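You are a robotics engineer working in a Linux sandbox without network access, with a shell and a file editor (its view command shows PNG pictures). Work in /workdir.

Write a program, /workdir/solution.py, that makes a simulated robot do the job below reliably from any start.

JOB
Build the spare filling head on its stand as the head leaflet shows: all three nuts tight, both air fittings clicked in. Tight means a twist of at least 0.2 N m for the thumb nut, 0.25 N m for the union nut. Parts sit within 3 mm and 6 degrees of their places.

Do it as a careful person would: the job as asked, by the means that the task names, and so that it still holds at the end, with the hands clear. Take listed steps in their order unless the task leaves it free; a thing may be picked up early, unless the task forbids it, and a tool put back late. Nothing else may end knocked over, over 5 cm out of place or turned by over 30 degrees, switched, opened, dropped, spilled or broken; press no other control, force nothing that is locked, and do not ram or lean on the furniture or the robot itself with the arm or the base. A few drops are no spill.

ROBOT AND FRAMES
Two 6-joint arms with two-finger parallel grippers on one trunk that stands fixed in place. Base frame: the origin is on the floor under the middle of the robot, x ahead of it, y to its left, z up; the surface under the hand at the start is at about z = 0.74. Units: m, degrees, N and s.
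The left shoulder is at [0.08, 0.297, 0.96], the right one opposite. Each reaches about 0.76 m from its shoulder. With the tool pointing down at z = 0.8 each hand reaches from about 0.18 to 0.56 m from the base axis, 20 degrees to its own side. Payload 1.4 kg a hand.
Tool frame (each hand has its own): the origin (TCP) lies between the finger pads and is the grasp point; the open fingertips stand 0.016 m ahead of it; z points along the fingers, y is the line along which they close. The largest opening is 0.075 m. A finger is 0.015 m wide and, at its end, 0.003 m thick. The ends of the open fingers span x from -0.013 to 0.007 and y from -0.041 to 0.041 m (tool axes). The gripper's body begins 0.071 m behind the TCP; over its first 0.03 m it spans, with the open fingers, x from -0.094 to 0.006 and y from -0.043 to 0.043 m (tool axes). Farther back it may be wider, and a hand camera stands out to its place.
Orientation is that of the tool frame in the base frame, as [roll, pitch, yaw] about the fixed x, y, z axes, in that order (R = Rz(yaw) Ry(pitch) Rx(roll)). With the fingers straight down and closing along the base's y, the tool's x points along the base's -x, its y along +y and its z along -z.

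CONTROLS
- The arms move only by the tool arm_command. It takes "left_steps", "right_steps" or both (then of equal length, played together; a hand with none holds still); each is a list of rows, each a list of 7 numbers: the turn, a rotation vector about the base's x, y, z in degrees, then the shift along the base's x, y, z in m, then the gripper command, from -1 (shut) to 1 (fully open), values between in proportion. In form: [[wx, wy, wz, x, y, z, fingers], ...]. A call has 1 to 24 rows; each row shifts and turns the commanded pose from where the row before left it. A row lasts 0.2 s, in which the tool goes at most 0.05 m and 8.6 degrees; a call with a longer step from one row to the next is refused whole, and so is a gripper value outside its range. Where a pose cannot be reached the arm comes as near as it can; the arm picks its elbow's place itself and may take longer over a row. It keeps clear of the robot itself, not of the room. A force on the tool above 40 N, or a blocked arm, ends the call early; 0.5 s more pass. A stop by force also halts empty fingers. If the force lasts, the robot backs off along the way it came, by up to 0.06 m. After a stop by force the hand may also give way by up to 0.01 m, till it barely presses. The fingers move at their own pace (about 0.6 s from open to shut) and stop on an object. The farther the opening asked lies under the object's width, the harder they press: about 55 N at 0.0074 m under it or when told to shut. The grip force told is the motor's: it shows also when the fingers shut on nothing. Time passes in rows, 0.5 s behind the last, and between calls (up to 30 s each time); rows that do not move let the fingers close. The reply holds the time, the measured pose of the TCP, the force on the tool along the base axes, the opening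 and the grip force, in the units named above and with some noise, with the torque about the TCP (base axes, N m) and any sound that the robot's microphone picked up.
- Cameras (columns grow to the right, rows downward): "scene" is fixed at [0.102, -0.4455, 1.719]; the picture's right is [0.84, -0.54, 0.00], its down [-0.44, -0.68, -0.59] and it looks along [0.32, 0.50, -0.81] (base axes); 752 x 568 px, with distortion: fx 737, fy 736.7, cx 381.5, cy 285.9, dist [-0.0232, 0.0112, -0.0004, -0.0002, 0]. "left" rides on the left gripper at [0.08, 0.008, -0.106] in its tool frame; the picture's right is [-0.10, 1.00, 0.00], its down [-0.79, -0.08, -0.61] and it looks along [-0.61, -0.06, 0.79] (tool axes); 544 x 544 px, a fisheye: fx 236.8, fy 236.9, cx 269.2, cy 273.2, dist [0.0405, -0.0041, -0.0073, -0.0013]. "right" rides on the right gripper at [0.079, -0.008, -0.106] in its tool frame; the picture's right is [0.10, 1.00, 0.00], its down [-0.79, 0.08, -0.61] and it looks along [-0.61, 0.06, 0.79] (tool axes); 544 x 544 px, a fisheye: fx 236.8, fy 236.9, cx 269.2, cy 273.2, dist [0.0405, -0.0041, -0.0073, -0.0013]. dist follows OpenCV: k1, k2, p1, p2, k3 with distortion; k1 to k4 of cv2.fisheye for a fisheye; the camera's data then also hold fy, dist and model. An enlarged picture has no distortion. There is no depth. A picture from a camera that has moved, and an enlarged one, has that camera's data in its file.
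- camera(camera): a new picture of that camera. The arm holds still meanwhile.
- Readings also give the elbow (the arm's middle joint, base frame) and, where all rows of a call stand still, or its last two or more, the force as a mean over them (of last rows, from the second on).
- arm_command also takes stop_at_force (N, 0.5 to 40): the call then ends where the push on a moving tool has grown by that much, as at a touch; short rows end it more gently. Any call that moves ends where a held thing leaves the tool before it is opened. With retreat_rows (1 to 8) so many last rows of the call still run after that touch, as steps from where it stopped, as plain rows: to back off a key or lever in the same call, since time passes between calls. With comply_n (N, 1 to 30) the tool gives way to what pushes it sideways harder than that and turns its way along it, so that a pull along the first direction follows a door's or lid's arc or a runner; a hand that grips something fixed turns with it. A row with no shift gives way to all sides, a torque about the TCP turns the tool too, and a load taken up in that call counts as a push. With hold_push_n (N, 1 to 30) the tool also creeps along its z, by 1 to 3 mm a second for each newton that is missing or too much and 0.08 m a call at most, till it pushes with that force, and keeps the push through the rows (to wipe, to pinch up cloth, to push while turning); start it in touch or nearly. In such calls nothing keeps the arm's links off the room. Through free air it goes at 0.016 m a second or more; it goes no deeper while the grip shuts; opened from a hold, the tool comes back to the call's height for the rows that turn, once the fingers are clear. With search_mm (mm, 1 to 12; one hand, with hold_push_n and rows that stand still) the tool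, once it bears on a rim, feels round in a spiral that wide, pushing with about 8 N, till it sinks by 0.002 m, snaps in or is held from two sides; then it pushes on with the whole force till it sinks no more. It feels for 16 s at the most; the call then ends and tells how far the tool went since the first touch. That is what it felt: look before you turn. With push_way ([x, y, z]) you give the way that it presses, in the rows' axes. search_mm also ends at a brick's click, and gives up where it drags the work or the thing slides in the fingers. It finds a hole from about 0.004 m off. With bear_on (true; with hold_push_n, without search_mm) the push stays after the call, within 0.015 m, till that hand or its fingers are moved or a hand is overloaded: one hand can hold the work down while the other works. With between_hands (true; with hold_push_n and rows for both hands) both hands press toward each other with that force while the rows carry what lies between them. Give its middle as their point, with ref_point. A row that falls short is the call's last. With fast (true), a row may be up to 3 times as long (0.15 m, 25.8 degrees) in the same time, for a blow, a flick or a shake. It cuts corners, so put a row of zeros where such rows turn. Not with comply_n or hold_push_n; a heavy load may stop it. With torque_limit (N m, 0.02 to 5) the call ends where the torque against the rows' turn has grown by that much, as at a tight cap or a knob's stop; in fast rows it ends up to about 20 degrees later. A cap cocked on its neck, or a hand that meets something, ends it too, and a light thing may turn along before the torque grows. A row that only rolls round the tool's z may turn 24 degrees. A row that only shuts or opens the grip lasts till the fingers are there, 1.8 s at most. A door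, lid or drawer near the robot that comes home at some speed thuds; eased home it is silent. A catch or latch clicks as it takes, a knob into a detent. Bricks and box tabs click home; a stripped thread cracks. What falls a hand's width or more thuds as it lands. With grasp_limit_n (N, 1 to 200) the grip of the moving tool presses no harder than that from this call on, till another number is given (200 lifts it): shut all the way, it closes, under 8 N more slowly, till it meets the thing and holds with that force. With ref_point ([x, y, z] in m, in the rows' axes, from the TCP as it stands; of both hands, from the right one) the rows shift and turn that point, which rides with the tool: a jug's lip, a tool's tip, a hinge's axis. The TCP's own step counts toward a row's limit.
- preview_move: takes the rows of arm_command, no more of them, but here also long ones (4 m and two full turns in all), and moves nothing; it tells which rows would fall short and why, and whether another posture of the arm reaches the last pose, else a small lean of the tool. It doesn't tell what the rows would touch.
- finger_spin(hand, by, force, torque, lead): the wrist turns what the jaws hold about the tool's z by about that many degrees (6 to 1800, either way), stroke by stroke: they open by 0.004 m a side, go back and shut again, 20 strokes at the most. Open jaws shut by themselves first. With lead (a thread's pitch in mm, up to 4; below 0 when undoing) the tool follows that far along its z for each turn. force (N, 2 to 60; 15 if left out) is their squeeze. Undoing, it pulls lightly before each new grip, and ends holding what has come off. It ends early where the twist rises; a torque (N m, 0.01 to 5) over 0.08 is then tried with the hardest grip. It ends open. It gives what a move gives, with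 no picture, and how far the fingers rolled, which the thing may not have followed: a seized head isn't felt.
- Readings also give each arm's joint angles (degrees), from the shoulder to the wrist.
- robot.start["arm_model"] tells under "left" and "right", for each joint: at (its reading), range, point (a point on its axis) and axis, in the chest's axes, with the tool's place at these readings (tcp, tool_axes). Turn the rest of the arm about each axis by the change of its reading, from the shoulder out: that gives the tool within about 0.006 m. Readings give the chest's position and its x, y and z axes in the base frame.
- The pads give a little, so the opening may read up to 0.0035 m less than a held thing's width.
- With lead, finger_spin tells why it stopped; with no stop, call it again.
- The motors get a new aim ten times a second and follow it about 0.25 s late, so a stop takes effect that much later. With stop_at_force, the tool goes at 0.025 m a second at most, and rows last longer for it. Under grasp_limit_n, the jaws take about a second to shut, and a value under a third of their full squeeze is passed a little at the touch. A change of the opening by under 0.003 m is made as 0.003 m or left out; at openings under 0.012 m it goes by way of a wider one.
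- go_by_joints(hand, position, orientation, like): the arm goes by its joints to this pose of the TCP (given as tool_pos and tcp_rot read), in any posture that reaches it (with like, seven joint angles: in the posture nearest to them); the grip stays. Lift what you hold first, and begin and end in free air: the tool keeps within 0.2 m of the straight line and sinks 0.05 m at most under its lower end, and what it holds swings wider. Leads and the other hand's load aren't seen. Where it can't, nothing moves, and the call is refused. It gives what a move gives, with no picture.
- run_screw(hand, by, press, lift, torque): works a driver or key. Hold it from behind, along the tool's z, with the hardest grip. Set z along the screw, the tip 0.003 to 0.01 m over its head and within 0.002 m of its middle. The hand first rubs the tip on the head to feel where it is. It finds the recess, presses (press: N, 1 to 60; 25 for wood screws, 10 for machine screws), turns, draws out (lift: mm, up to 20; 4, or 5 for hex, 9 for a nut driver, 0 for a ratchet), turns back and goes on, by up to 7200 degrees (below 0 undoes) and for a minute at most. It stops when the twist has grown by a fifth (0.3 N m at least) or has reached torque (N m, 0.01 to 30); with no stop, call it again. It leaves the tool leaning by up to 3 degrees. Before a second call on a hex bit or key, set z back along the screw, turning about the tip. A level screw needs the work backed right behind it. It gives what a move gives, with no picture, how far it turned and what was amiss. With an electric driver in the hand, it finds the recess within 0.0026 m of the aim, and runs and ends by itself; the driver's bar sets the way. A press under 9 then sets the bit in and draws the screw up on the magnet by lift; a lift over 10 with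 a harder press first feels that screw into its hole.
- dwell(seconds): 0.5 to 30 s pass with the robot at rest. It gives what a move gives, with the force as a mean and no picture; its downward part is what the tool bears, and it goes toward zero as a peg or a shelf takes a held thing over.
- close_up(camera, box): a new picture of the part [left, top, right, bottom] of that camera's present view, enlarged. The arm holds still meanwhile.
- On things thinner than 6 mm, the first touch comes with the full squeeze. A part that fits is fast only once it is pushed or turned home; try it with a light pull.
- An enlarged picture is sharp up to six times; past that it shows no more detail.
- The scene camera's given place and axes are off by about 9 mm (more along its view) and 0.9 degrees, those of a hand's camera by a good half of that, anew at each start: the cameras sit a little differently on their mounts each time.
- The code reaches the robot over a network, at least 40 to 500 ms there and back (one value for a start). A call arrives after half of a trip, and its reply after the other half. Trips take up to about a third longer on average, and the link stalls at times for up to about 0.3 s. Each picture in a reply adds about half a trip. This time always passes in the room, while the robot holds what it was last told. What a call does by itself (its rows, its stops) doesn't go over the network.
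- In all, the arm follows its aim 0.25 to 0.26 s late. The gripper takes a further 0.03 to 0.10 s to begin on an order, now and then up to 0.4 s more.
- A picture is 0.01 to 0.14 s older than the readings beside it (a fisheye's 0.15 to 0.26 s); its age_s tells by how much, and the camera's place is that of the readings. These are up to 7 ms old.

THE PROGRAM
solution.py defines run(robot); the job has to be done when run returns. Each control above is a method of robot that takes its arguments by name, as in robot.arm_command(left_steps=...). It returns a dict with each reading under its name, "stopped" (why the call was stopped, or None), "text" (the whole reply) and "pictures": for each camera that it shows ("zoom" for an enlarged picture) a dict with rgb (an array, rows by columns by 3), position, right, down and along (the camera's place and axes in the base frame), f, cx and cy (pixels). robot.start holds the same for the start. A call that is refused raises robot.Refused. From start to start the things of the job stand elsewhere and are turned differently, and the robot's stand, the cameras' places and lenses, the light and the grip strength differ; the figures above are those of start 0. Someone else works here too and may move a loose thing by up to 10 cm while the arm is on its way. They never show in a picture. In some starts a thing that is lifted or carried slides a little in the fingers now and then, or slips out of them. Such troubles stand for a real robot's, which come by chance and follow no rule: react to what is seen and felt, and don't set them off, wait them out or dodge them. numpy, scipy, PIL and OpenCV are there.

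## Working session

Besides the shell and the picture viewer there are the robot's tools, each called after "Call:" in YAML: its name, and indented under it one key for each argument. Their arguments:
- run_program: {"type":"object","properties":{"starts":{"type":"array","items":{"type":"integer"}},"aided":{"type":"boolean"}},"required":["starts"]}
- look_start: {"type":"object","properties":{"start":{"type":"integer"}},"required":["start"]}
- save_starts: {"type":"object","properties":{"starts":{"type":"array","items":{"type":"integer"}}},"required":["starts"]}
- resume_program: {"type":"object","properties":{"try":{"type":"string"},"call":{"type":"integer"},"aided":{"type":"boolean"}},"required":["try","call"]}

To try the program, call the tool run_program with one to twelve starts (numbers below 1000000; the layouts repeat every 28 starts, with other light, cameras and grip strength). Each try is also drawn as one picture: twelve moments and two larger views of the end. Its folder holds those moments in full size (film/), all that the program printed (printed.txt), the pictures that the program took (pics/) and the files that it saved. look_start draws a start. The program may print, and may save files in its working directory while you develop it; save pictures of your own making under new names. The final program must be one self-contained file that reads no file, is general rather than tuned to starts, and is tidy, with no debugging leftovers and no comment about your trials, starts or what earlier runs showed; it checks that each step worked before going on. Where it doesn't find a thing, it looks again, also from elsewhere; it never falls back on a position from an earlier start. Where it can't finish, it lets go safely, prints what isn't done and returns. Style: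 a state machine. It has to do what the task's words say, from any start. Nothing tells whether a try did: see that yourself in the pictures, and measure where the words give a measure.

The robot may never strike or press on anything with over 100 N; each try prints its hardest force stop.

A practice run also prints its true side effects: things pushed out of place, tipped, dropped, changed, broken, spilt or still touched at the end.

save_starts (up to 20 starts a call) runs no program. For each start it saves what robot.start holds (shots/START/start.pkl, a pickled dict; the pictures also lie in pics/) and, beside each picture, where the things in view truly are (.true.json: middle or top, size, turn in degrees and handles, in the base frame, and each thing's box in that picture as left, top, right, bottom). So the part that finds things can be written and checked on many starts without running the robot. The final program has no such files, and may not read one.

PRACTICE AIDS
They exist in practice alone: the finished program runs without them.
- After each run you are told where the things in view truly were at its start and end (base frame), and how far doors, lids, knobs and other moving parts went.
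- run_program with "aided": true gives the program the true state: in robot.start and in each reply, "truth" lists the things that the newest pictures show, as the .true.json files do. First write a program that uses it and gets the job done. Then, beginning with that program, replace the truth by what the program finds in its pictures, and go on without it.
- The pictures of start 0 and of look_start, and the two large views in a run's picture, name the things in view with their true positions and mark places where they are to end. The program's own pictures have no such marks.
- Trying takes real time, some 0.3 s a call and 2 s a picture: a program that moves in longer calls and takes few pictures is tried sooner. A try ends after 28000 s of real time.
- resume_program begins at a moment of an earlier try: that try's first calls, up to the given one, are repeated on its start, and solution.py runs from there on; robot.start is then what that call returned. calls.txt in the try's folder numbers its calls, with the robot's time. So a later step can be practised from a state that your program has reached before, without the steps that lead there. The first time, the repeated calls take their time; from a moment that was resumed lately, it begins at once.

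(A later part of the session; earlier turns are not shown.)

```bash
cd /workdir; cat src/j_plan.py
```

```text
# --------------------------------------------------------------------------
# Planning: grips, places to set a part down, and ways through the air
# --------------------------------------------------------------------------

HOVER = 28 * MM


@dataclasses.dataclass
class Move:
    """One carry of a part.

    grip is the tool's pose on the part; place and goal are the poses of tool and part at the end, origin is the
    part's at the start. final: it ends in the seat. tight: there is little room round the grip. levels: it only
    sets a cocked ring straight. lifted: the part has left the place where it was taken. hover: the height over
    the grip at which the hand is clear.
    """
    cost: float
    part: Part
    arm: Arm
    width: float
    opening: float
    grip: np.ndarray
    place: np.ndarray
    goal: np.ndarray
    final: bool
    tight: bool = False
    levels: bool = False
    lifted: bool = False
    hover: float = HOVER
    origin: np.ndarray = None
    setbacks: int = 0


class Planner:
    """Chooses moves by their cost, on what is known of the bench; it moves nothing."""
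    MARGINS = np.array([9, 5.5, 3]) * MM
    SKEWS = np.array([0, -22, 22, -44, 44, -67, 67, 90]) * DEG
    ROOMY, AIRY = 8 * MM, 18 * MM

    def __init__(self, arms, calibration, world):
        self.arms, self.calibration, self.world = arms, calibration, world
        self.daring, self.failures = 0, []

    def slack(self, arm, postures, opening, bodies, enough, floor=None, load=()):
        """How far the arm keeps clear beyond its margins; fingertips may come down to a floor."""
        centres, radii = arm_balls(arm.frames(postures), opening, load)
        if floor is not None:
            centres[..., 2] += np.clip(floor + 9 * MM - centres[..., 2], 0, 4.5 * MM) * (radii < 2.6 * MM)
        free = clearance(centres, radii, [*bodies, self.world.surroundings], enough)
        return np.minimum(free, arm.off_trunk(postures, opening, enough))

    def entry(self, part):
        """The height over its seat at which a part is well clear of what it goes into."""
        lifts = np.arange(0, 140, 2) * MM
        points = apply(part.drawn, part.kind.points) + lifts[:, None, None] * EZ
        far = clearance(points, np.zeros(points.shape[1]), self.world.before(part), 20 * MM)
        return lifts[far < 11 * MM].max()

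    def headroom(self, arm, T, opening, bodies):
        """The height over a pose of the tool from which on the hand is clear of these bodies."""
        lifts = HOVER + np.arange(0, 100, 12) * MM
        postures = arm.solve(np.array([shifted(T, EZ * lift) for lift in lifts]))
        centres, radii = arm_balls(arm.frames(postures), opening)
        close = clearance(centres, radii, bodies, self.ROOMY) < 5 * MM
        reachable = np.minimum.accumulate(arm.room(postures)) > 4 * DEG
        return lifts[1:][close[:-1] & reachable[1:]].max(initial=HOVER)

    def effort(self, arm, tools, lifts):
        """How awkward these tool poses are for an arm, and its postures there at each lift."""
        postures = arm.solve(np.stack([shifted(tools, EZ * lift) for lift in lifts], -3))
        room = arm.room(postures).min(-1)
        cost = 2 * np.maximum(0, 1 - room / (22 * DEG)) ** 2 + postures[..., 0, 4:] ** 2 @ [0.5, 0.25]
        return np.where(room > (2 if self.daring else 4.5) * DEG, cost + self.distrust(arm, tools), np.inf), postures

    def distrust(self, arm, tools):
        """A cost for tool poses like those with which an arm has lately failed."""
        return sum(2 * np.exp(3 * (np.einsum("...ij,ij", tools[..., :3, :3], T[:3, :3]) - 3))
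                   * (np.linalg.norm((tools - T)[..., :2, 3], axis=-1) < 60 * MM)
                   for who, T in self.failures if who is arm)

    def tools(self, part, T, skews):
        """For each grip of a part at pose T: the tool's poses, and how far each is askew to a lying part."""
        grips = part.kind.grips[0][:, None]
        if part.kind.folds or abs(T[2, 2]) > 0.9:
            return T @ part.kind.turns @ grips, np.zeros(len(part.kind.turns))
        tools = T @ hinge(2, bearing(T[2, :2]) + np.array([0, math.pi])) @ grips
        tools, skews = np.repeat(tools @ pose(PAD), len(skews), 1), np.tile(skews, 2)
        tools[..., :3, :3] = hinge(2, skews)[:, :3, :3] @ tools[..., :3, :3]
        return tools @ pose(-PAD), abs(skews)

    def holds(self, arm, part, T, lift, bodies=None, seat=False, wanted=True):
        """For each grip of a part at pose T: the least cost, the tool's pose, the opening and if room is tight."""
        grips, widths, costs = part.kind.grips
        tools, skews = self.tools(part, T, self.SKEWS if T is part.T else [0])
        cost, postures = self.effort(arm, tools, np.linspace(0, 1, 3) ** 1.5 * lift)
        cost[(abs(tools[..., 2, 1]) > 0.2) | (tools[..., 2, 2] > 0.2) | ~np.reshape(wanted, (-1, 1))] = np.inf
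        cost += ((np.arccos(np.clip(-tools[..., 2, 2], -1, 1)) - 20 * DEG) / ((40 if seat else 60) * DEG)) ** 2
        cost += costs[:, None] + skews / (11 * DEG)
        lengths = np.ptp(part.shape.corners[:, 2]) + 2 * abs((grips @ pose(PAD))[:, 2, 3:] - part.shape.middle[2])
        spans = np.minimum((widths[:, None] + 16 * MM * np.sin(skews)) / np.cos(skews),
                           widths[:, None] * np.cos(skews) + lengths.round(2) * np.sin(skews))
        cost[spans > OPEN - 6 * MM] = np.inf
        openings, tight = np.zeros(cost.shape), np.zeros(cost.shape, bool)
        fitted = seat or (T is part.T and part.entered)
        floor = np.inf if fitted else part.floor(T)
        for span in np.unique(spans[np.isfinite(cost)]) if bodies is not None else ():
            chosen, tried = np.nonzero(np.isfinite(cost) & (spans == span)), np.minimum(span + 2 * self.MARGINS, OPEN)
            shut = [] if fitted else [max(span - 12 * MM, 0)]
            slack = np.array([self.slack(arm, postures[chosen].reshape(-1, 6), opening, bodies, self.ROOMY, floor)
                              .reshape(-1, 3).min(1) for opening in (*tried, *shut)])
            slack = np.minimum.accumulate(slack[::-1])[::-1][:len(tried)]
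            crowding = 2 * (1 - slack / self.ROOMY) ** 2 + [[0.3 * fitted], [0.3 * (not fitted)], [2]]
            crowding -= np.minimum(slack, 0) / MM
            crowding[slack < -(2 + self.daring) * MM * (T is part.T)] = np.inf
            cost[chosen] += crowding.min(0)
            openings[chosen], tight[chosen] = tried[crowding.argmin(0)], crowding.min(0) > 1.8
        best = np.arange(len(cost)), cost.argmin(1)
        return cost[best], tools[best], openings[best], tight[best]

    def seat_holds(self, arm, part, bodies):
        T = shifted(part.drawn, EZ * part.kind.drop)
        return self.holds(arm, part, T, self.entry(part) - part.kind.drop, bodies, seat=True)

    @functools.lru_cache(maxsize=40)
    def later_holds(self, arm, part):
        return self.seat_holds(arm, part, self.world.before(part))

    @staticmethod
    def move(part, arm, pick, place, goal, final):
        best = (pick[0] + place[0]).argmin()
        return Move(pick[0][best] + place[0][best], part, arm, part.kind.grips[1][best], pick[2][best],
                    inv(part.T) @ pick[1][best], place[1][best], goal, final, pick[3][best])

    def direct(self, part, bodies):
        """The best move that takes a part straight to its seat; its cost may be infinite."""
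        moves = []
        for arm in self.arms.values():
            pick = self.holds(arm, part, part.T, HOVER, bodies)
            moves.append(self.move(part, arm, pick, self.seat_holds(arm, part, bodies), part.seat, True))
        return min(moves, key=lambda move: move.cost)

    def onward(self, part, T, bodies=None):
        """The cost of taking a part from pose T to its seat when its turn has come, or else of standing it up."""
        costs, standing_up = [], np.where((part.kind.grips[0][:, 2, 2] < -0.55) & (T[2, 2] < 0.9), 9, np.inf)
        for arm in self.arms.values():
            seat = np.minimum(self.later_holds(arm, part)[0], standing_up)
            costs.append((self.holds(arm, part, T, HOVER, bodies, wanted=np.isfinite(seat))[0] + seat).min())
        return min(costs)

    def spots(self, part):
        """Free places on the table, each with a cost for how cramped it is."""
        cells = self.world.grid(15 * MM).reshape(-1, 3)
        columns = cells[:, None] + np.array([4, 20, 60])[:, None] * EZ * MM
        things = [body for body in self.world.bodies(part) if body is not self.world.table]
        free = np.minimum(clearance(columns, np.zeros(3), things, 0.2), (cells[:, :2] - self.world.AREA[0]).min(1))
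        free -= np.sort(part.shape.high - part.shape.low)[1] / 2
        shoulders = np.array([apply(self.calibration.base, arm.chain.foot) for arm in self.arms.values()])
        away = np.linalg.norm((cells[:, None] - shoulders)[..., :2], axis=-1)
        cost = 2 * np.maximum(0, 1 - free / (45 * MM)) ** 2
        rank = np.where(free > 12 * MM, cost + (away.min(1) / 0.1 - 3.6) ** 2 + away.max(1) / 0.3, np.inf)
        found = []
        while len(found) < 10 and np.isfinite(rank.min()):
            found.append((cells[rank.argmin()], cost[rank.argmin()]))
            rank[np.linalg.norm(cells - found[-1][0], axis=1) < 60 * MM] = np.inf
        return found

    def stage(self, part, keep_clear=None):
        """The best move that sets a part down where it can be taken to its seat from, or None."""
        bodies = self.world.bodies(part)
        picks = {arm: self.holds(arm, part, part.T, HOVER, bodies) for arm in self.arms.values()}
        picks = {arm: pick for arm, pick in picks.items() if np.isfinite(pick[0]).any()}
        things = [body for body in bodies if body is not self.world.table]
        lying = part.T[2, 2] < 0.9
        rests = [rest for rest in part.kind.rests if rest[2, 2] > 0.9 or (lying and abs(rest[2, 2]) < 0.13)]
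        options = []
        for (spot, cramped), rest in itertools.product(self.spots(part) if picks else (), rests):
            period = 360 if rest[2, 2] < 0.9 else 360 // (part.kind.folds or 360)
            for turn in range(0, period, 30):
                T = hinge(2, turn * DEG, spot) @ rest
                points = apply(T, part.kind.points)
                if clearance(points[None], np.zeros(len(points)), things, 20 * MM)[0] < 10 * MM:
                    continue
                if keep_clear is not None and norm(spot - keep_clear) < 0.15:
                    continue
                onward = self.onward(part, T)
                for arm, pick in picks.items() if np.isfinite(onward) else ():
                    hope = cramped + onward + (pick[0] + self.holds(arm, part, T, HOVER)[0]).min()
                    options.append((hope, cramped, arm, T))
        moves, later = [], self.world.before(part) + [p for p in self.world.loose() if p is not part]
        for hope, cramped, arm, T in sorted(options, key=lambda option: option[0])[:40]:
            if not np.isfinite(hope) or len(moves) == 5:
                break
            place = self.holds(arm, part, T, HOVER, bodies, wanted=np.isfinite(picks[arm][0]))
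            move = self.move(part, arm, picks[arm], place, T, False)
            if np.isfinite(move.cost):
                move.cost += cramped + self.onward(part, T, later)
            if np.isfinite(move.cost):
                moves.append(move)
        return min(moves, key=lambda move: move.cost, default=None)

    def aside(self, move):
        """Changes a move so that it sets the part down in a free place, lying as it does now."""
        arm, part = move.arm, move.part
        spots, cramped = zip(*self.spots(part))
        under = np.append(part.middle[:2], part.floor(part.T))
        motions = np.concatenate([hinge(2, np.arange(0, 360, 30) * DEG, spot) for spot in spots]) @ pose(-under)
        cost, postures = self.effort(arm, motions @ arm.T, (0, HOVER))
        slack = self.slack(arm, postures[:, 0], move.opening, self.world.bodies(part), self.ROOMY, 0)
        best = motions[(cost + np.repeat(cramped, 12) + 9 * (1 - slack / self.ROOMY) ** 2).argmin()]
        move.goal, move.place, move.final = best @ part.T, best @ arm.T, False

    def unblock(self, part):
        """A move that takes away the nearest loose part that hems this one in, or None."""
        near = sorted((p for p in self.world.loose() if p is not part), key=lambda p: norm(p.middle - part.middle))
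        for hope in (self.direct, self.any_hold):
            gone = [part]
            for neighbour in near if np.isinf(hope(part, self.world.bodies(part)).cost) else ():
                if np.isinf(hope(part, self.world.bodies(*gone, neighbour)).cost):
                    gone.append(neighbour)
                elif move := self.stage(neighbour, keep_clear=part.middle):
                    return move
        return None

    def any_hold(self, part, bodies):
        picks = [(arm, self.holds(arm, part, part.T, HOVER, bodies)) for arm in self.arms.values()]
        return min((self.move(part, arm, pick, pick, part.T, False) for arm, pick in picks), key=lambda move: move.cost)

    def in_the_way(self, part):
        """Tells if a loose part has to be moved before the head is built up over it or in front of it."""
        points = abs(apply(part.T, part.kind.points))
        if ((points[:, 0] < 134 * MM) & (points[:, 1] < 42 * MM)).any():
            return True
        if abs(part.middle[0]) > 0.3 or part.middle[1] < -0.15:
            return False
        now, later = (self.any_hold(part, self.world.before(when)).cost for when in (self.world.due(), part))
        return later >= now + 1.5

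    def dare(self, plan, part):
        """The move that a plan gives for a part, with narrower margins if need be; or None."""
        for self.daring in (0, 1.5, 3):
            move = plan(part)
            if move:
                break
        self.daring = 0
        return move

    def advance(self, part):
        """The next move toward seating a part, or None."""
        direct = self.direct(part, self.world.bodies(part))
        staged = self.stage(part) if direct.cost > 6 else None
        if staged and staged.cost < direct.cost + 1 - 2 * part.handled:
            return staged
        return direct if np.isfinite(direct.cost) else self.unblock(part)

    def sweep(self, part):
        """The best stroke round a nut, as a move with a grip for each 10 degrees."""
        angles, options = np.arange(720, 0, -10) * DEG, []
        for arm, (grip, width, _) in itertools.product(self.arms.values(), zip(*part.kind.grips)):
            if grip[0, 2] > -0.1 and grip[2, 2] < -0.49:
                tools, opening = hinge(2, angles) @ grip, min(width + 22 * MM, OPEN)
                postures = arm.solve(part.drawn @ tools)
                friction = abs(np.gradient(postures, 10 * DEG, axis=0)) @ (Arm.STIFFNESS * Arm.DRAG[0])
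                free = (arm.room(postures) > 9 * DEG) & (abs(postures[:, 4]) < 65 * DEG) & (friction < 3.5)
                free &= arm.room(arm.solve(shifted(part.drawn, EZ * HOVER) @ tools)) > 3 * DEG
                free &= self.slack(arm, postures, opening, self.world.bodies(part), self.ROOMY, part.kind.seat) > 0
                for run in ndimage.find_objects(ndimage.label(free)[0]):
                    spare = max(0, len(tools[run]) - 17) // 2
                    run = slice(run[0].start + spare, run[0].stop - spare)
                    if len(tools[run]) > 5:
                        cost = 5 * friction[run].mean() - len(tools[run]) + 2 * self.distrust(arm, tools[run][0])
                        options.append(Move(cost, part, arm, width, opening, tools[run], None, part.seat, True))
        if not options:
            raise Trouble(f"no room to turn the {part.kind.name}")
        return min(options, key=lambda move: move.cost)

    def straddle(self, part):
        """The best move that takes a cocked ring by its outside and turns it level, or None."""
        ring, moves = part.kind.hoop, []
        grips, (width, *_), _ = ring.grips
        grips, opening = (ring.turns @ grips[grips[:, 2, 2] < -0.45, None]).reshape(-1, 4, 4), width + 14 * MM
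        picks, places = part.T @ grips, shifted(ring.nearest(part.seat, part.T), EZ * ring.drop) @ grips
        for arm in self.arms.values():
            cost = 20 * picks[:, 2, 1] ** 2 + 4 * (1 + places[:, 2, 2])
            for tools in (picks, places):
                effort, postures = self.effort(arm, tools, (0, HOVER))
                slack = self.slack(arm, postures[:, 0], opening, self.world.bodies(part), MM)
                cost += effort - np.minimum(slack, 0) / MM
            grip, place = grips[cost.argmin()], places[cost.argmin()]
            if cost.min() < 15:
                moves.append(Move(cost.min(), part, arm, width, opening, grip, place, part.seat, True, levels=True))
        return min(moves, key=lambda move: move.cost, default=None)

    @staticmethod
    def ladder(arm, q):
        """Ways out of a posture: straight up by more and more, and then also back; the tool leans where it has to."""
        T = arm.frames(q)[-1]
        back = (arm.foot - T[:3, 3]) * [1, 1, 0]
        leans, aheads = np.array(list(itertools.product(np.arange(-30, 60, 3) * DEG, (0, 15 * MM)))).T
        tools = np.array([shifted(turned(T, np.cross(EZ, unit(back)) * lean, apply(T, PAD)), EY * ahead)
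                          for lean, ahead in zip(leans, aheads)])

        def rung(shift):
            postures = arm.solve(shifted(tools, shift))
            ease = np.minimum(arm.room(postures) / (4 * DEG), arm.off_trunk(postures, OPEN, 10 * MM) / (10 * MM))
            best = postures[(ease - abs(leans) * 0.2 / shift[2] - aheads / 0.05).argmax()]
            return np.clip(best, arm.chain.low + 4 * DEG, arm.chain.high - 4 * DEG)

        ways, up = [[q]], [q]
        for lift in np.array([25, 55, 95, 140, 190, 245, 300]) * MM:
            if T[2, 3] + lift < 0.36:
                up = up + [rung(EZ * lift)]
                ways += [up, up + [rung(EZ * lift + back * max(0, 1 - 0.3 / norm(back)))]]
        return ways

    def route(self, arm, goal):
        """Postures that lead an arm to this one clear of everything, or None."""
        mate = arm.mate
        bodies = self.world.bodies(arm.part) + arm_bodies(mate.frames(), mate.opening)
        load = [np.insert(apply(arm.hold, arm.part.kind.points), 3, 0, axis=1)] if arm.part else []

        @functools.cache
        def slack(a, b):
            postures = np.linspace(a, b, 2 + int(max(abs(np.subtract(a, b)) * [3, 3, 2, 1.5, 1, 1]) / (6 * DEG)))
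            return self.slack(arm, postures, max(arm.opening, arm.grip), bodies, self.AIRY, load=load).min()

        def length(way):
            return (abs(np.diff(way, axis=0)) / Arm.STRIDE).max(1).sum()

        def climbs(way):
            least = min(slack(way[0], way[0]) - 1.5 * MM, 3 * MM)
            return all(slack(a, b) >= least for a, b in itertools.pairwise(way))

        outs, ins = ([way for way in (list(map(tuple, way)) for way in self.ladder(arm, q)) if climbs(way)]
                     for q in (arm.q, goal))
        ways = sorted(itertools.product(outs, ins), key=lambda pair: length(pair[0] + pair[1][::-1]))
        for wanted in (self.AIRY, self.AIRY / 2, 2 * MM):
            for out, home in ways:
                if slack(out[-1], home[-1]) >= wanted:
                    return list(np.array(out[1:] + home[::-1]))
        return None
```

```bash
cd /workdir; cat src/k_job.py
```

```text
# --------------------------------------------------------------------------
# The state machine
# --------------------------------------------------------------------------

State = enum.Enum("State", "ORIENT SURVEY CHOOSE SEEK REACH GRASP CARRY SET_DOWN INSERT LEVEL SCREW CLICK "
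                           "RELEASE CHECK RECOVER FINISH END")


class Job:
    """Each state is a method of the same name that returns the next state."""
    MOST_TROUBLES = 40
    LOOKOUTS = np.array([(-300, 90, 0), (-300, -170, 0), (-40, -170, 0), (-40, 70, 0),
                         (200, 70, 0), (200, -170, 0), (420, -170, 0), (420, 90, 0)]) * MM

    def __init__(self, robot):
        self.robot, self.world = robot, World()
        ahead = hinge(2, -90 * DEG, (0.52, 0.12, 0.74))
        self.calibration = Calibration({hand: Chain(robot.start, hand) for hand in HANDS}, inv(ahead))
        self.arms = {hand: Arm(robot, hand, self.calibration) for hand in HANDS}
        self.arms["left"].mate, self.arms["right"].mate = self.arms["right"], self.arms["left"]
        self.eyes = Eyes(robot, self.arms, self.calibration, self.world)
        self.planner = Planner(self.arms, self.calibration, self.world)
        self.finder = Finder(self.world)
        self.move, self.troubles, self.oriented, self.doubted, self.bound = None, 0, False, set(), {}

    def run(self, state=State.ORIENT):
        while state is not State.END:
            try:
                state = getattr(self, state.name.lower())()
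            except (Trouble, self.robot.Refused) as trouble:
                print(f"{state.name}: {trouble}")
                self.troubles += 1
                state = State.END if state is State.FINISH else State.RECOVER
            if self.troubles >= self.MOST_TROUBLES and state is not State.END:
                state = State.FINISH

    @property
    def arm(self):
        return self.move.arm

    @property
    def part(self):
        return self.move.part

    # ---- getting about

    def facing(self, arm, target, out, height, tilt, aside=0.0, twist=0.0):
        """The posture with the tool so far out from the shoulder toward a target."""
        turn = bearing(target - arm.foot)
        return arm.solve(pose(arm.foot + heading(turn + aside) * out + EZ * height, leaning(turn + twist, tilt)))

    def apart(self, arm, q, mate_q):
        mate = arm.mate
        return clearance(*arm_balls(arm.frames(q[None]), OPEN), arm_bodies(mate.frames(mate_q), mate.opening), 0.1)[0]

    def travel(self, arm, q, pace=1.0, onward=()):
        """Goes to a posture; the other arm makes room for it and for the postures that are to follow."""
        mate, self.bound[arm] = arm.mate, arm.frames(q)[-1]
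        crowded = min(self.apart(arm, at, mate.q) for at in (q, *onward)) < 25 * MM
        way = None if crowded and not (mate.parked or mate.part) else self.planner.route(arm, q)
        for who in (mate, arm):
            retreat = None if way or who.parked or who.part else self.planner.route(who, who.park)
            if retreat:
                who.glide(retreat)
                way = self.planner.route(arm, q)
        if way is None:
            raise Trouble(f"no free way for the {arm.hand} arm")
        arm.glide(way, pace)

    def spread(self, arm, opening):
        """Sets the opening for the next move, after rising to where the fingers have room for it."""
        openings, bodies = np.linspace(arm.opening, opening, 4), self.world.bodies()
        for way in self.planner.ladder(arm, arm.q):
            if min(self.planner.slack(arm, way[-1][None], width, bodies, 10 * MM)[0] for width in openings) > 4 * MM:
                if way[1:]:
                    arm.glide(way[1:], 0.4)
                break
        arm.grip = opening

    def shift(self, arm, vector, pace=0.4):
        arm.glide(arm.line(shifted(arm.T, vector)), pace, free=False)

    def post_watcher(self):
        """Brings the idle hand to where its camera sees the part's place from the side."""
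        arm, part, mate = self.arm, self.part, self.arm.mate
        lift = EZ * (part.kind.gates[0] - part.kind.drop + 4 * MM)
        working, last = arm.solve([shifted(self.move.place, lift), self.move.place])
        ghost = Body(part.shape, shifted(self.move.place, lift) @ arm.hold)
        bodies = self.world.bodies(part)

        def merit(q):
            if mate.room(q) < 4 * DEG or min(self.apart(mate, q, at) for at in (arm.q, working, last)) < 35 * MM:
                return 0
            if self.planner.slack(mate, q[None], mate.opening, bodies, 30 * MM)[0] < 20 * MM:
                return 0
            view = self.eyes.view(mate.hand, postures={arm.hand: working, mate.hand: q})
            shown = self.eyes.visible(view, apply(ghost.T, part.kind.points), bodies).mean()
            sideways = abs(unit(ghost.middle - view.eye) @ self.move.place[:3, 1])
            return shown * (0.3 + sideways) / (0.2 + norm(ghost.middle - view.eye))

        posts = [self.facing(mate, ghost.middle, out, height, 50 * DEG, aside * DEG) for out in (0.27, 0.33, 0.4)
                 for height in (0.18, 0.24, 0.3) for aside in (-18, 0, 18)]
        best = max(posts, key=merit)
        if merit(best) > 1.25 * merit(mate.q):
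            self.spread(mate, OPEN)
            self.travel(mate, best)

    # ---- looking

    def look(self, part):
        """Enlarged, registered views of a part at the stand from the cameras that can see it."""
        points = apply(part.T, part.kind.points)
        low, high = points.min(0) - 18 * MM, points.max(0) + [18 * MM, 18 * MM, 0]
        region = np.array(box(*zip(low - EZ * 20 * MM, high)))
        views = []
        for camera in (*HANDS, "scene"):
            if self.eyes.visible(self.eyes.view(camera), points, self.world.bodies(part)).mean() > 0.1:
                view = self.eyes.zoom(camera, region)
                if self.eyes.register([view], part):
                    views.append(view)
        return views

    def measure(self, part, shift, turn):
        """Corrects the pose of a part at the stand, expected within a shift and a turn."""
        if not part.adopt(part.sight(self.look(part), self.world.bodies(), np.diag([shift] * 3 + [turn] * 3))):
            raise Trouble(f"the {part.kind.name} is not seen where it should be")
        if self.arm.part is part:
            self.arm.carry(part)

    def eye_on(self, arm, part, spread):
        """Corrects the pose of a part by one hand's own picture, sinking it only a little; tells if it may be there."""
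        shape, points = part.shape, apply(part.T, part.kind.points)
        if self.eyes.visible(self.eyes.view(arm.hand), points, self.world.bodies(part)).mean() < 0.4:
            return True
        view = self.eyes.zoom(arm.hand, part.middle + unit(shape.corners - shape.middle) * (shape.radius + 20 * MM))
        lowest, found = part.middle[2] - 3 * MM, part.adopt(part.sight([view], self.world.bodies(), spread))
        ray = unit(part.middle - view.eye)
        part.T = shifted(part.T, ray * max(0, lowest - part.middle[2]) / min(ray[2], -0.5))
        return found

    def clear_scene(self):
        """Folds the arms out of the scene camera's view."""
        for arm in self.arms.values():
            if not arm.parked:
                self.travel(arm, arm.park)

    def sight_from_above(self):
        """Views of the whole table from the scene camera, or None."""
        self.clear_scene()
        cells = self.world.grid(30 * MM).reshape(-1, 3) + EZ * 20 * MM
        views = [self.eyes.take("scene")] + self.eyes.tiles("scene", cells, 2.5, 7)
        if self.eyes.register(views):
            self.eyes.scene = views[0].T
            return views
        return None

    def sight_of(self, target, stretch):
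        """Views of the table round a target from the nearer hand, or None."""
        arm = min(self.arms.values(), key=lambda arm: norm(arm.foot - target))
        share = np.interp(norm(arm.foot - target), [0.2, 0.6], [0, 1])
        for out, height in itertools.product((stretch, stretch / 2, 0), (0.25, 0.29, 0.33)):
            q = self.facing(arm, target, 0.22 + share * (0.19 + out), height, share * (32 + 100 * out) * DEG)
            if arm.room(q) > 3 * DEG and self.planner.slack(arm, q[None], OPEN, self.world.bodies(), 0.1)[0] > 15 * MM:
                self.travel(arm, q)
                cells = self.world.grid(25 * MM).reshape(-1, 3) + EZ * 20 * MM
                near = cells[np.linalg.norm(cells - target, axis=1) < 0.26]
                views = [self.eyes.take(arm.hand)] + self.eyes.tiles(arm.hand, near, 3.2, 4)
                return views if self.eyes.register(views) else None
        return None

    # ---- states

    def orient(self):
        """Finds the bench, and learns each arm's errors from pictures of the stand."""
        for arm in self.arms.values():
            arm.retake()
            arm.grip = 30 * MM
            arm.glide([arm.FOLDED, arm.park])
        self.eyes.find_bench()
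        for hand, arm in self.arms.items():
            far = min(norm(arm.foot) - 0.03, 0.52)
            arm.glide([arm.FOLDED, self.facing(arm, np.zeros(3), np.clip(far - 0.1, 0.3, 0.42), 0.23, 20 * DEG)])
            self.eyes.find_mount(hand)
            self.eyes.register([self.eyes.take(hand)])
            stations = (0.33, 0.18, 0, 55), (far, 0.17, 40, 0), (0.33, 0.18, 10, -55), (0.33, 0.22, 55, 0)
            for out, height, tilt, twist in stations:
                self.travel(arm, self.facing(arm, np.zeros(3), out, height, tilt * DEG, twist=twist * DEG))
                self.eyes.register([self.eyes.take(hand), self.eyes.zoom(hand, STAND.corners)])
            arm.grip = OPEN
            self.travel(arm, arm.park)
        self.oriented = True
        return State.SURVEY

    def survey(self):
        """Finds all loose parts anew; if one is missing, it looks again from other places."""
        self.finder.charts, self.finder.former = [], [(part.kind, part.T) for part in self.world.loose()]
        for scatter in (0, 70 * MM):
            for target in (None, *self.LOOKOUTS + scatter * RANDOM.uniform(-1, 1, self.LOOKOUTS.shape) * [1, 1, 0]):
                views = self.sight_from_above() if target is None else self.sight_of(target, 2 * scatter)
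                if views:
                    self.finder.chart(views)
            for part in () if scatter else self.world.loose():
                part.T = None
            for chart in self.finder.charts:
                chart.add(self.world.loose())
            self.finder.search()
            if all(part.T is not None for part in self.world.parts):
                break
        self.finder.charts, due = [], self.world.due()
        return State.SEEK if due.T is not None and due.entered else State.CHOOSE

    def choose(self):
        """Picks the next move: for the part whose turn it is, or for one that is in its way."""
        self.move, part = None, self.world.due()
        if part is None:
            return State.FINISH
        if part.T is None:
            return State.SEEK
        if part.seated:
            self.move = self.planner.sweep(part)
            return State.SCREW
        if part.cocked:
            self.move = self.planner.straddle(part)
        for loose in self.world.loose() if part.kind is not BUFFERS else ():
            if self.move is None and loose is not part and not loose.handled and self.planner.in_the_way(loose):
                self.move = self.planner.dare(self.planner.stage, loose)
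        self.move = self.move or self.planner.dare(self.planner.advance, part)
        if self.move is None:
            part.handled += 1
            raise Trouble(f"no way to take the {part.kind.name}")
        return State.REACH

    def seek(self):
        """Turns both hand cameras to the seat of a part that seems to be in it, or is nowhere else to be found."""
        part = self.world.due()
        for arm in self.arms.values():
            out, height = RANDOM.uniform((0.27, 0.2), (0.33, 0.3))
            self.spread(arm, OPEN)
            self.travel(arm, self.facing(arm, part.seat[:3, 3], out, height, 40 * DEG))
        if part.T is None:
            print(f"SEEK: the {part.kind.name} is not on the bench")
            self.troubles += 5
            part.T = part.seat
        self.move = Move(0, part, arm, 0, OPEN, None, None, part.seat, True)
        return State.CHECK

    def holding(self):
        """Tells by the fingers' opening if the part is between them."""
        arm, width = self.arm, self.move.width
        return max(width - 5.5 * MM, 0.8 * MM) < arm.opening < width + 3 * MM

    def grasp_pose(self):
        """The tool's pose on the part; at a lying part the fingertips stay just off what it lies on."""
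        T = self.part.T @ self.move.grip
        sunk = self.part.floor(self.part.T) - apply(T, both_fingers(self.move.width)[:, :3])[:, 2].min()
        return shifted(T, EZ * max(0, sunk + 0.3 * MM) * (self.part.T[2, 2] < 0.9))

    def reach(self):
        """Brings the open hand over the part, and makes sure that the loose parts lie as they did."""
        arm, part, move, T = self.arm, self.part, self.move, self.grasp_pose()
        move.hover = self.planner.headroom(arm, T, move.opening, self.world.bodies(part))
        self.spread(arm, move.opening)
        self.travel(arm, arm.solve(shifted(T, EZ * move.hover)), onward=[arm.solve(T)])
        views = [self.eyes.take(arm.hand), self.eyes.take("scene")]
        self.eyes.register(views[:1])
        for moved in set(self.finder.gone(views)) - self.doubted:
            self.doubted.add(moved)
            raise Trouble(f"the {moved.kind.name} has been moved")
        if not self.eye_on(arm, part, np.diag([3 * MM, 3 * MM, 1.5 * MM, 0.4 * DEG, 0.4 * DEG, 1.5 * DEG])):
            self.finder.refuted.append((part.kind, part.T))
            raise Trouble(f"the {part.kind.name} is not where it seemed to be")
        return State.GRASP

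    def approach(self, lift, **tolerances):
        """Brings the open fingers to their place on the part, or so far over it."""
        T = shifted(self.grasp_pose(), EZ * lift)
        self.arm.settle(T, PAD, **tolerances)
        if norm(gap(T, self.arm.T)[0]) > 13 * MM:
            raise Trouble(f"the fingers do not get to the {self.part.kind.name}")

    def grasp(self):
        """Takes the part and lifts it; one that is stuck in its seat is every other time only pushed on."""
        arm, part, move = self.arm, self.part, self.move
        for lift in np.arange(move.hover - 4 * MM, 6 * MM, -12 * MM) if move.tight or move.hover > HOVER else ():
            self.approach(lift, along=3 * MM)
        arm.glide(arm.line(shifted(self.grasp_pose(), EZ * 1.5 * MM)), 0.25)
        self.approach(0, across=1.5 * MM)
        self.eye_on(arm, part, np.diag([1.5 * MM] * 3 + [0.3 * DEG] * 3))
        self.approach(0, across=1.2 * MM)
        arm.fingers(0, part.kind.squeeze)
        arm.relax()
        part.handled += 1
        self.troubles += part.handled > 5
        askew = abs(move.grip[2, 1]) > (0.2 if arm.opening > move.width + 3 * MM else 0.8)
        if askew:
            move.width = max(arm.opening, 10 * MM)
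        if not self.holding():
            raise Trouble(f"the fingers are {arm.opening / MM:.0f} mm apart on the {part.kind.name}")
        move.origin, self.doubted, arm.heard = part.T, set(), ""
        arm.carry(part)
        if askew:
            self.planner.aside(move)
        else:
            pinched = apply(move.grip, PAD)
            arm.hold = turned(arm.hold, swing(arm.hold[:3, 2], arm.hold[:3, 2] * [1, 0, 1]), apply(arm.hold, pinched))
            arm.hold[1, 3] -= apply(arm.hold, pinched)[1]
        if move.levels:
            return State.LEVEL
        if move.final and part.entered and not part.kind.hoop and part.handled % 2 == 0:
            return State.INSERT
        move.lifted = True
        self.shift(arm, EZ * move.hover, 0.25)
        if not self.holding():
            raise Trouble(f"the {part.kind.name} did not come along")
        return State.CARRY

    def carry(self):
        """Takes the part to just over its goal."""
        arm, part, move = self.arm, self.part, self.move
        lift = self.planner.entry(part) if move.final else HOVER
        goal = part.kind.nearest(shifted(move.goal, EZ * lift), move.place @ arm.hold)
        if part.over_seat and part.height < self.planner.entry(part):
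            self.shift(arm, EZ * (self.planner.entry(part) - part.height), 0.25)
        self.travel(arm, arm.solve(goal @ inv(arm.hold)), 0.8, [arm.solve(move.place)])
        return State.INSERT if move.final else State.SET_DOWN

    def tool_for(self, goal, lift=0.0):
        """The tool's pose that has the held part at a goal, or over it."""
        return self.part.kind.nearest(shifted(goal, EZ * lift), self.part.T) @ inv(self.arm.hold)

    def set_down(self):
        """Stands the part on the table, to be taken anew later."""
        arm, part = self.arm, self.part
        self.eye_on(arm, part, np.diag([2 * MM] * 3 + [2 * DEG] * 3))
        arm.carry(part)
        arm.press(arm.line(self.tool_for(self.move.goal, -1.5 * MM)), PAD, 1.5, pace=0.2)
        return State.RELEASE

    def align(self, gate, guided=False):
        """Brings the part just over a gate, so that a dip of the shoulder lands it in the middle."""
        arm, part = self.arm, self.part
        nose, over, across = EZ * part.kind.nose, 5 * MM, 1.5 * MM if guided else 0.45 * MM
        for attempt in range(6):
            point = apply(arm.hold, nose)
            way = EZ if guided else arm.jacobian(arm.q, point)[:3, 1]
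            way = unit(way * np.sign(way[2]))
            goal = shifted(self.tool_for(part.seat, gate), way * over)
            miss = apply(goal, point) - apply(arm.T, point)
            if attempt and norm(np.cross(miss, way)) < across + 0.1 * MM * (attempt + 1) and abs(miss @ way) < 4 * MM:
                return
            if norm(miss) > 8 * MM or miss[2] > over - MM:
                arm.glide(arm.line(shifted(goal, EZ * 2 * MM)), 0.25, free=miss[2] < 0)
            arm.settle(goal, point, way, across, 2.5 * MM, part.kind.turn, tries=10, sink=over - 0.5 * MM)
            self.measure(part, 1.3 * MM, 1 * DEG)

    def dip(self, depth, pushes):
        """Lowers the part by the shoulder alone, pushing harder while it hangs; tells if it got down."""
        arm, part = self.arm, self.part
        point = apply(arm.hold, EZ * part.kind.nose)
        goal = arm.q + np.eye(6)[1] * (depth - part.height) / arm.jacobian(arm.q, point)[2, 1]
        for force, shake in pushes:
            if part.height > depth + 2.2 * MM:
                arm.press([goal], point, force, shake, 2, pace=0.15)
        return part.height <= depth + 2.2 * MM

    def insert(self):
        """Steers the part through each of its gates by sight, and presses it down onto its seat or its thread."""
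        arm, part, kind = self.arm, self.part, self.part.kind
        self.post_watcher()
        self.measure(part, 3.2 * MM, 2 * DEG)
        for gate in kind.gates[self.move.lifted | (kind.gates < part.height + 3 * MM)]:
            depth = max(gate - (3.7 if kind.click else 6.5) * MM, kind.drop)
            for _ in range(5):
                self.align(gate, guided=gate < kind.gates[0])
                if self.dip(depth, ((1, 0), (3, 0.6 * DEG), (5, 1.6 * DEG))):
                    break
                self.shift(arm, EZ * (gate + 5 * MM - part.height))
            else:
                raise Trouble(f"the {kind.name} does not go in")
        if kind.coil:
            self.align(2.5 * MM)
            self.dip(MM, [(0.5, 0)])
        for force, shake in () if kind.coil else ((2, 0), (5, 0.6 * DEG), (8, 1.6 * DEG)):
            if part.height > kind.drop + kind.thread + MM:
                way = arm.line(self.tool_for(part.seat, kind.drop + kind.thread))
                arm.press(way, apply(arm.hold, EZ * kind.nose), force, shake, 2)
        arm.relax()
        if not part.entered:
            raise Trouble(f"the {kind.name} has missed its seat")
        return State.CLICK if kind.click else State.RELEASE

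    def level(self):
        """Turns a cocked ring level, with its low side drawn against its host, and slides it down."""
        arm, part, ring = self.arm, self.part, self.part.kind.hoop
        with contextlib.suppress(Trouble):
            self.measure(part, 2 * MM, 3 * DEG)
        uphill = -heading(bearing(part.T[:3, 2])) * MM
        for shift, force in ((uphill + EZ * (ring.gates[0] - 4 * MM), 1), (EZ * ring.drop, 3)):
            arm.press(arm.line(self.tool_for(shifted(part.seat, shift))), arm.hold[:3, 3], force, 0.6 * DEG)
        return State.RELEASE

    def screw(self):
        """Runs a nut down with a grip that slips at a safe torque; once the nut resists, it grips harder."""
        arm, part, kind, move, tools = self.arm, self.part, self.part.kind, self.move, self.move.grip
        self.spread(arm, move.opening)
        point, left, torque, proofs = inv(tools[0])[:3, 3], part.height, 0, 0
        postures = arm.solve(shifted(part.seat, EZ * left) @ tools)
        self.travel(arm, arm.solve(shifted(part.seat @ tools[0], EZ * (left + HOVER))), onward=postures)
        arm.glide(arm.line(shifted(part.seat @ tools[0], EZ * left)), 0.25)
        idle = [arm.stroke(postures, point, 0)]
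        while proofs < 2:
            if left < -2 * kind.pitch:
                raise Trouble(f"the {kind.name} does not come tight")
            proving, part.T = torque > 0.13 and left < 1.5 * MM, shifted(part.seat, EZ * max(left, 0))
            postures = arm.solve(part.T @ tools[-6 * proving:])
            arm.glide(list(postures[-2::-1]))
            arm.fingers(0, (0.85 + 0.6 * proving) / move.width + 3)
            if not self.holding():
                raise Trouble(f"the fingers miss the {kind.name}")
            reading = arm.stroke(postures, point, 4)
            torque = reading - np.median(idle)
            idle += [reading - 0.04] * int(left > 2 * MM)
            proofs = proofs + 1 if proving and torque > kind.torque + 0.03 else 0
            left -= kind.pitch * (len(postures) - 1) / 36
            arm.relax()
            arm.fingers(move.opening)
        part.firm = True
        self.shift(arm, EZ * HOVER, 0.25)
        return State.CHECK

    def snapped(self):
        return self.part.kind.click and ("snap" in self.arm.heard or "click" in self.arm.heard)

    def click(self):
        """Presses a fitting harder and harder till it is heard to snap in."""
        arm, part = self.arm, self.part
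        for force in (12, 19, 26, 32):
            with contextlib.suppress(Stop):
                arm.press([arm.solve(shifted(arm.T, -EZ * max(part.height, MM)))], arm.hold[:3, 3], force, 0.5 * DEG)
            arm.relax()
            if self.snapped():
                return State.RELEASE
            self.measure(part, 1.5 * MM, 2 * DEG)
            if part.height > 4 * MM:
                break
        raise Trouble(f"the {part.kind.name} does not click in")

    def release(self):
        """Lets go; fingers that have no room to open take the part a little higher first."""
        arm, part, move = self.arm, self.part, self.move
        opening = min(move.width + 11 * MM, OPEN)
        part.firm |= self.snapped()
        arm.relax()
        arm.carry(None)
        arm.fingers(opening)
        for _ in range(3):
            if arm.opening < move.width + 3 * MM:
                arm.fingers(0, part.kind.squeeze)
                self.shift(arm, EZ * 4 * MM)
                arm.fingers(opening)
        self.shift(arm, EZ * HOVER, 0.25)
        if move.final:
            return State.CHECK
        part.T = shifted(part.kind.nearest(move.goal, part.T), gap(move.goal, part.T)[0] * [1, 1, 0])
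        return State.CHOOSE

    def check(self):
        """Looks for the part in its seat and on the way into it; one that sits badly is taken up again."""
        part, kind, fits = self.part, self.part.kind, []
        home = part.T = kind.nearest(shifted(part.seat, EZ * np.clip(part.height, 0, kind.thread)), part.T)
        if not (kind.click and part.firm):
            views, spread = self.look(part), np.diag([1.5 * MM, 1.5 * MM, 2.5 * MM] + [2 * DEG] * 3)
            for T in (home, *[kind.nearest(snag, home) for snag in part.snags]):
                if not fits or fits[0].credit < 0.6 or fits[0].T[2, 2] < math.cos(6 * DEG):
                    part.T = T
                    fits.append(part.sight(views, self.world.bodies(), spread))
            if not part.adopt(max(fits, key=lambda fit: fit.credit + 0.04 * (fit is fits[0]))):
                part.T, part.seated = None, False
                raise Trouble(f"the {kind.name} is not seen in its place")
        shift, turn = gap(kind.nearest(part.seat, part.T), part.T)
        centred = not kind.coil or norm(shift[:2]) < (1.5 + 0.3 * part.handled) * MM
        level = -2.6 * MM < shift[2] < kind.thread + 2.6 * MM and norm(turn) < 6 * DEG
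        part.firm &= shift[2] < 2.6 * MM or not kind.thread
        part.seated = centred and level and (part.firm or not kind.click)
        part.done = part.seated and part.firm
        if part.done:
            self.planner.failures.clear()
        elif not part.seated:
            print(f"CHECK: the {kind.name} is {norm(shift) / MM:.1f} mm and {norm(turn) / DEG:.0f} degrees off")
            self.troubles += 1
        return State.CHOOSE

    def recover(self):
        """With the part still in hand, tries again if the grip is hard, or puts it back; else surveys the bench."""
        if self.move is None:
            return State.SURVEY if self.oriented else State.ORIENT
        arm, part, move = self.arm, self.part, self.move
        move.setbacks += 1
        self.planner.failures.append((arm, self.bound[arm]))
        if arm.part and self.holding() and move.setbacks < 4 and not self.snapped():
            if move.setbacks > 1 or part.kind.squeeze < FULL_SQUEEZE:
                move.goal, move.place, move.final = move.origin, move.origin @ inv(arm.hold), False
            return State.CARRY
        if arm.part and move.final and part.over_seat and move.setbacks < 6:
            return State.RELEASE
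        if arm.part:
            arm.carry(None)
            part.T = None
        if arm.grip < move.width:
            arm.fingers(move.opening)
        self.move = None
        self.travel(arm, arm.park, 0.5)
        return State.SEEK if part is self.world.due() and part.T is not None and part.entered else State.SURVEY

    def finish(self):
        """Tells how far the job has got, and takes the hands away."""
        undone = [part.kind.name for part in self.world.parts if not part.done]
        print("Not done: " + ", ".join(undone) if undone else "The filling head is built.")
        for arm in self.arms.values():
            arm.carry(None)
            arm.fingers(max(arm.grip, arm.opening + 10 * MM))
            way = self.planner.route(arm, arm.park)
            if way:
                arm.glide(way)
        return State.END


def run(robot):
    Job(robot).run()
```

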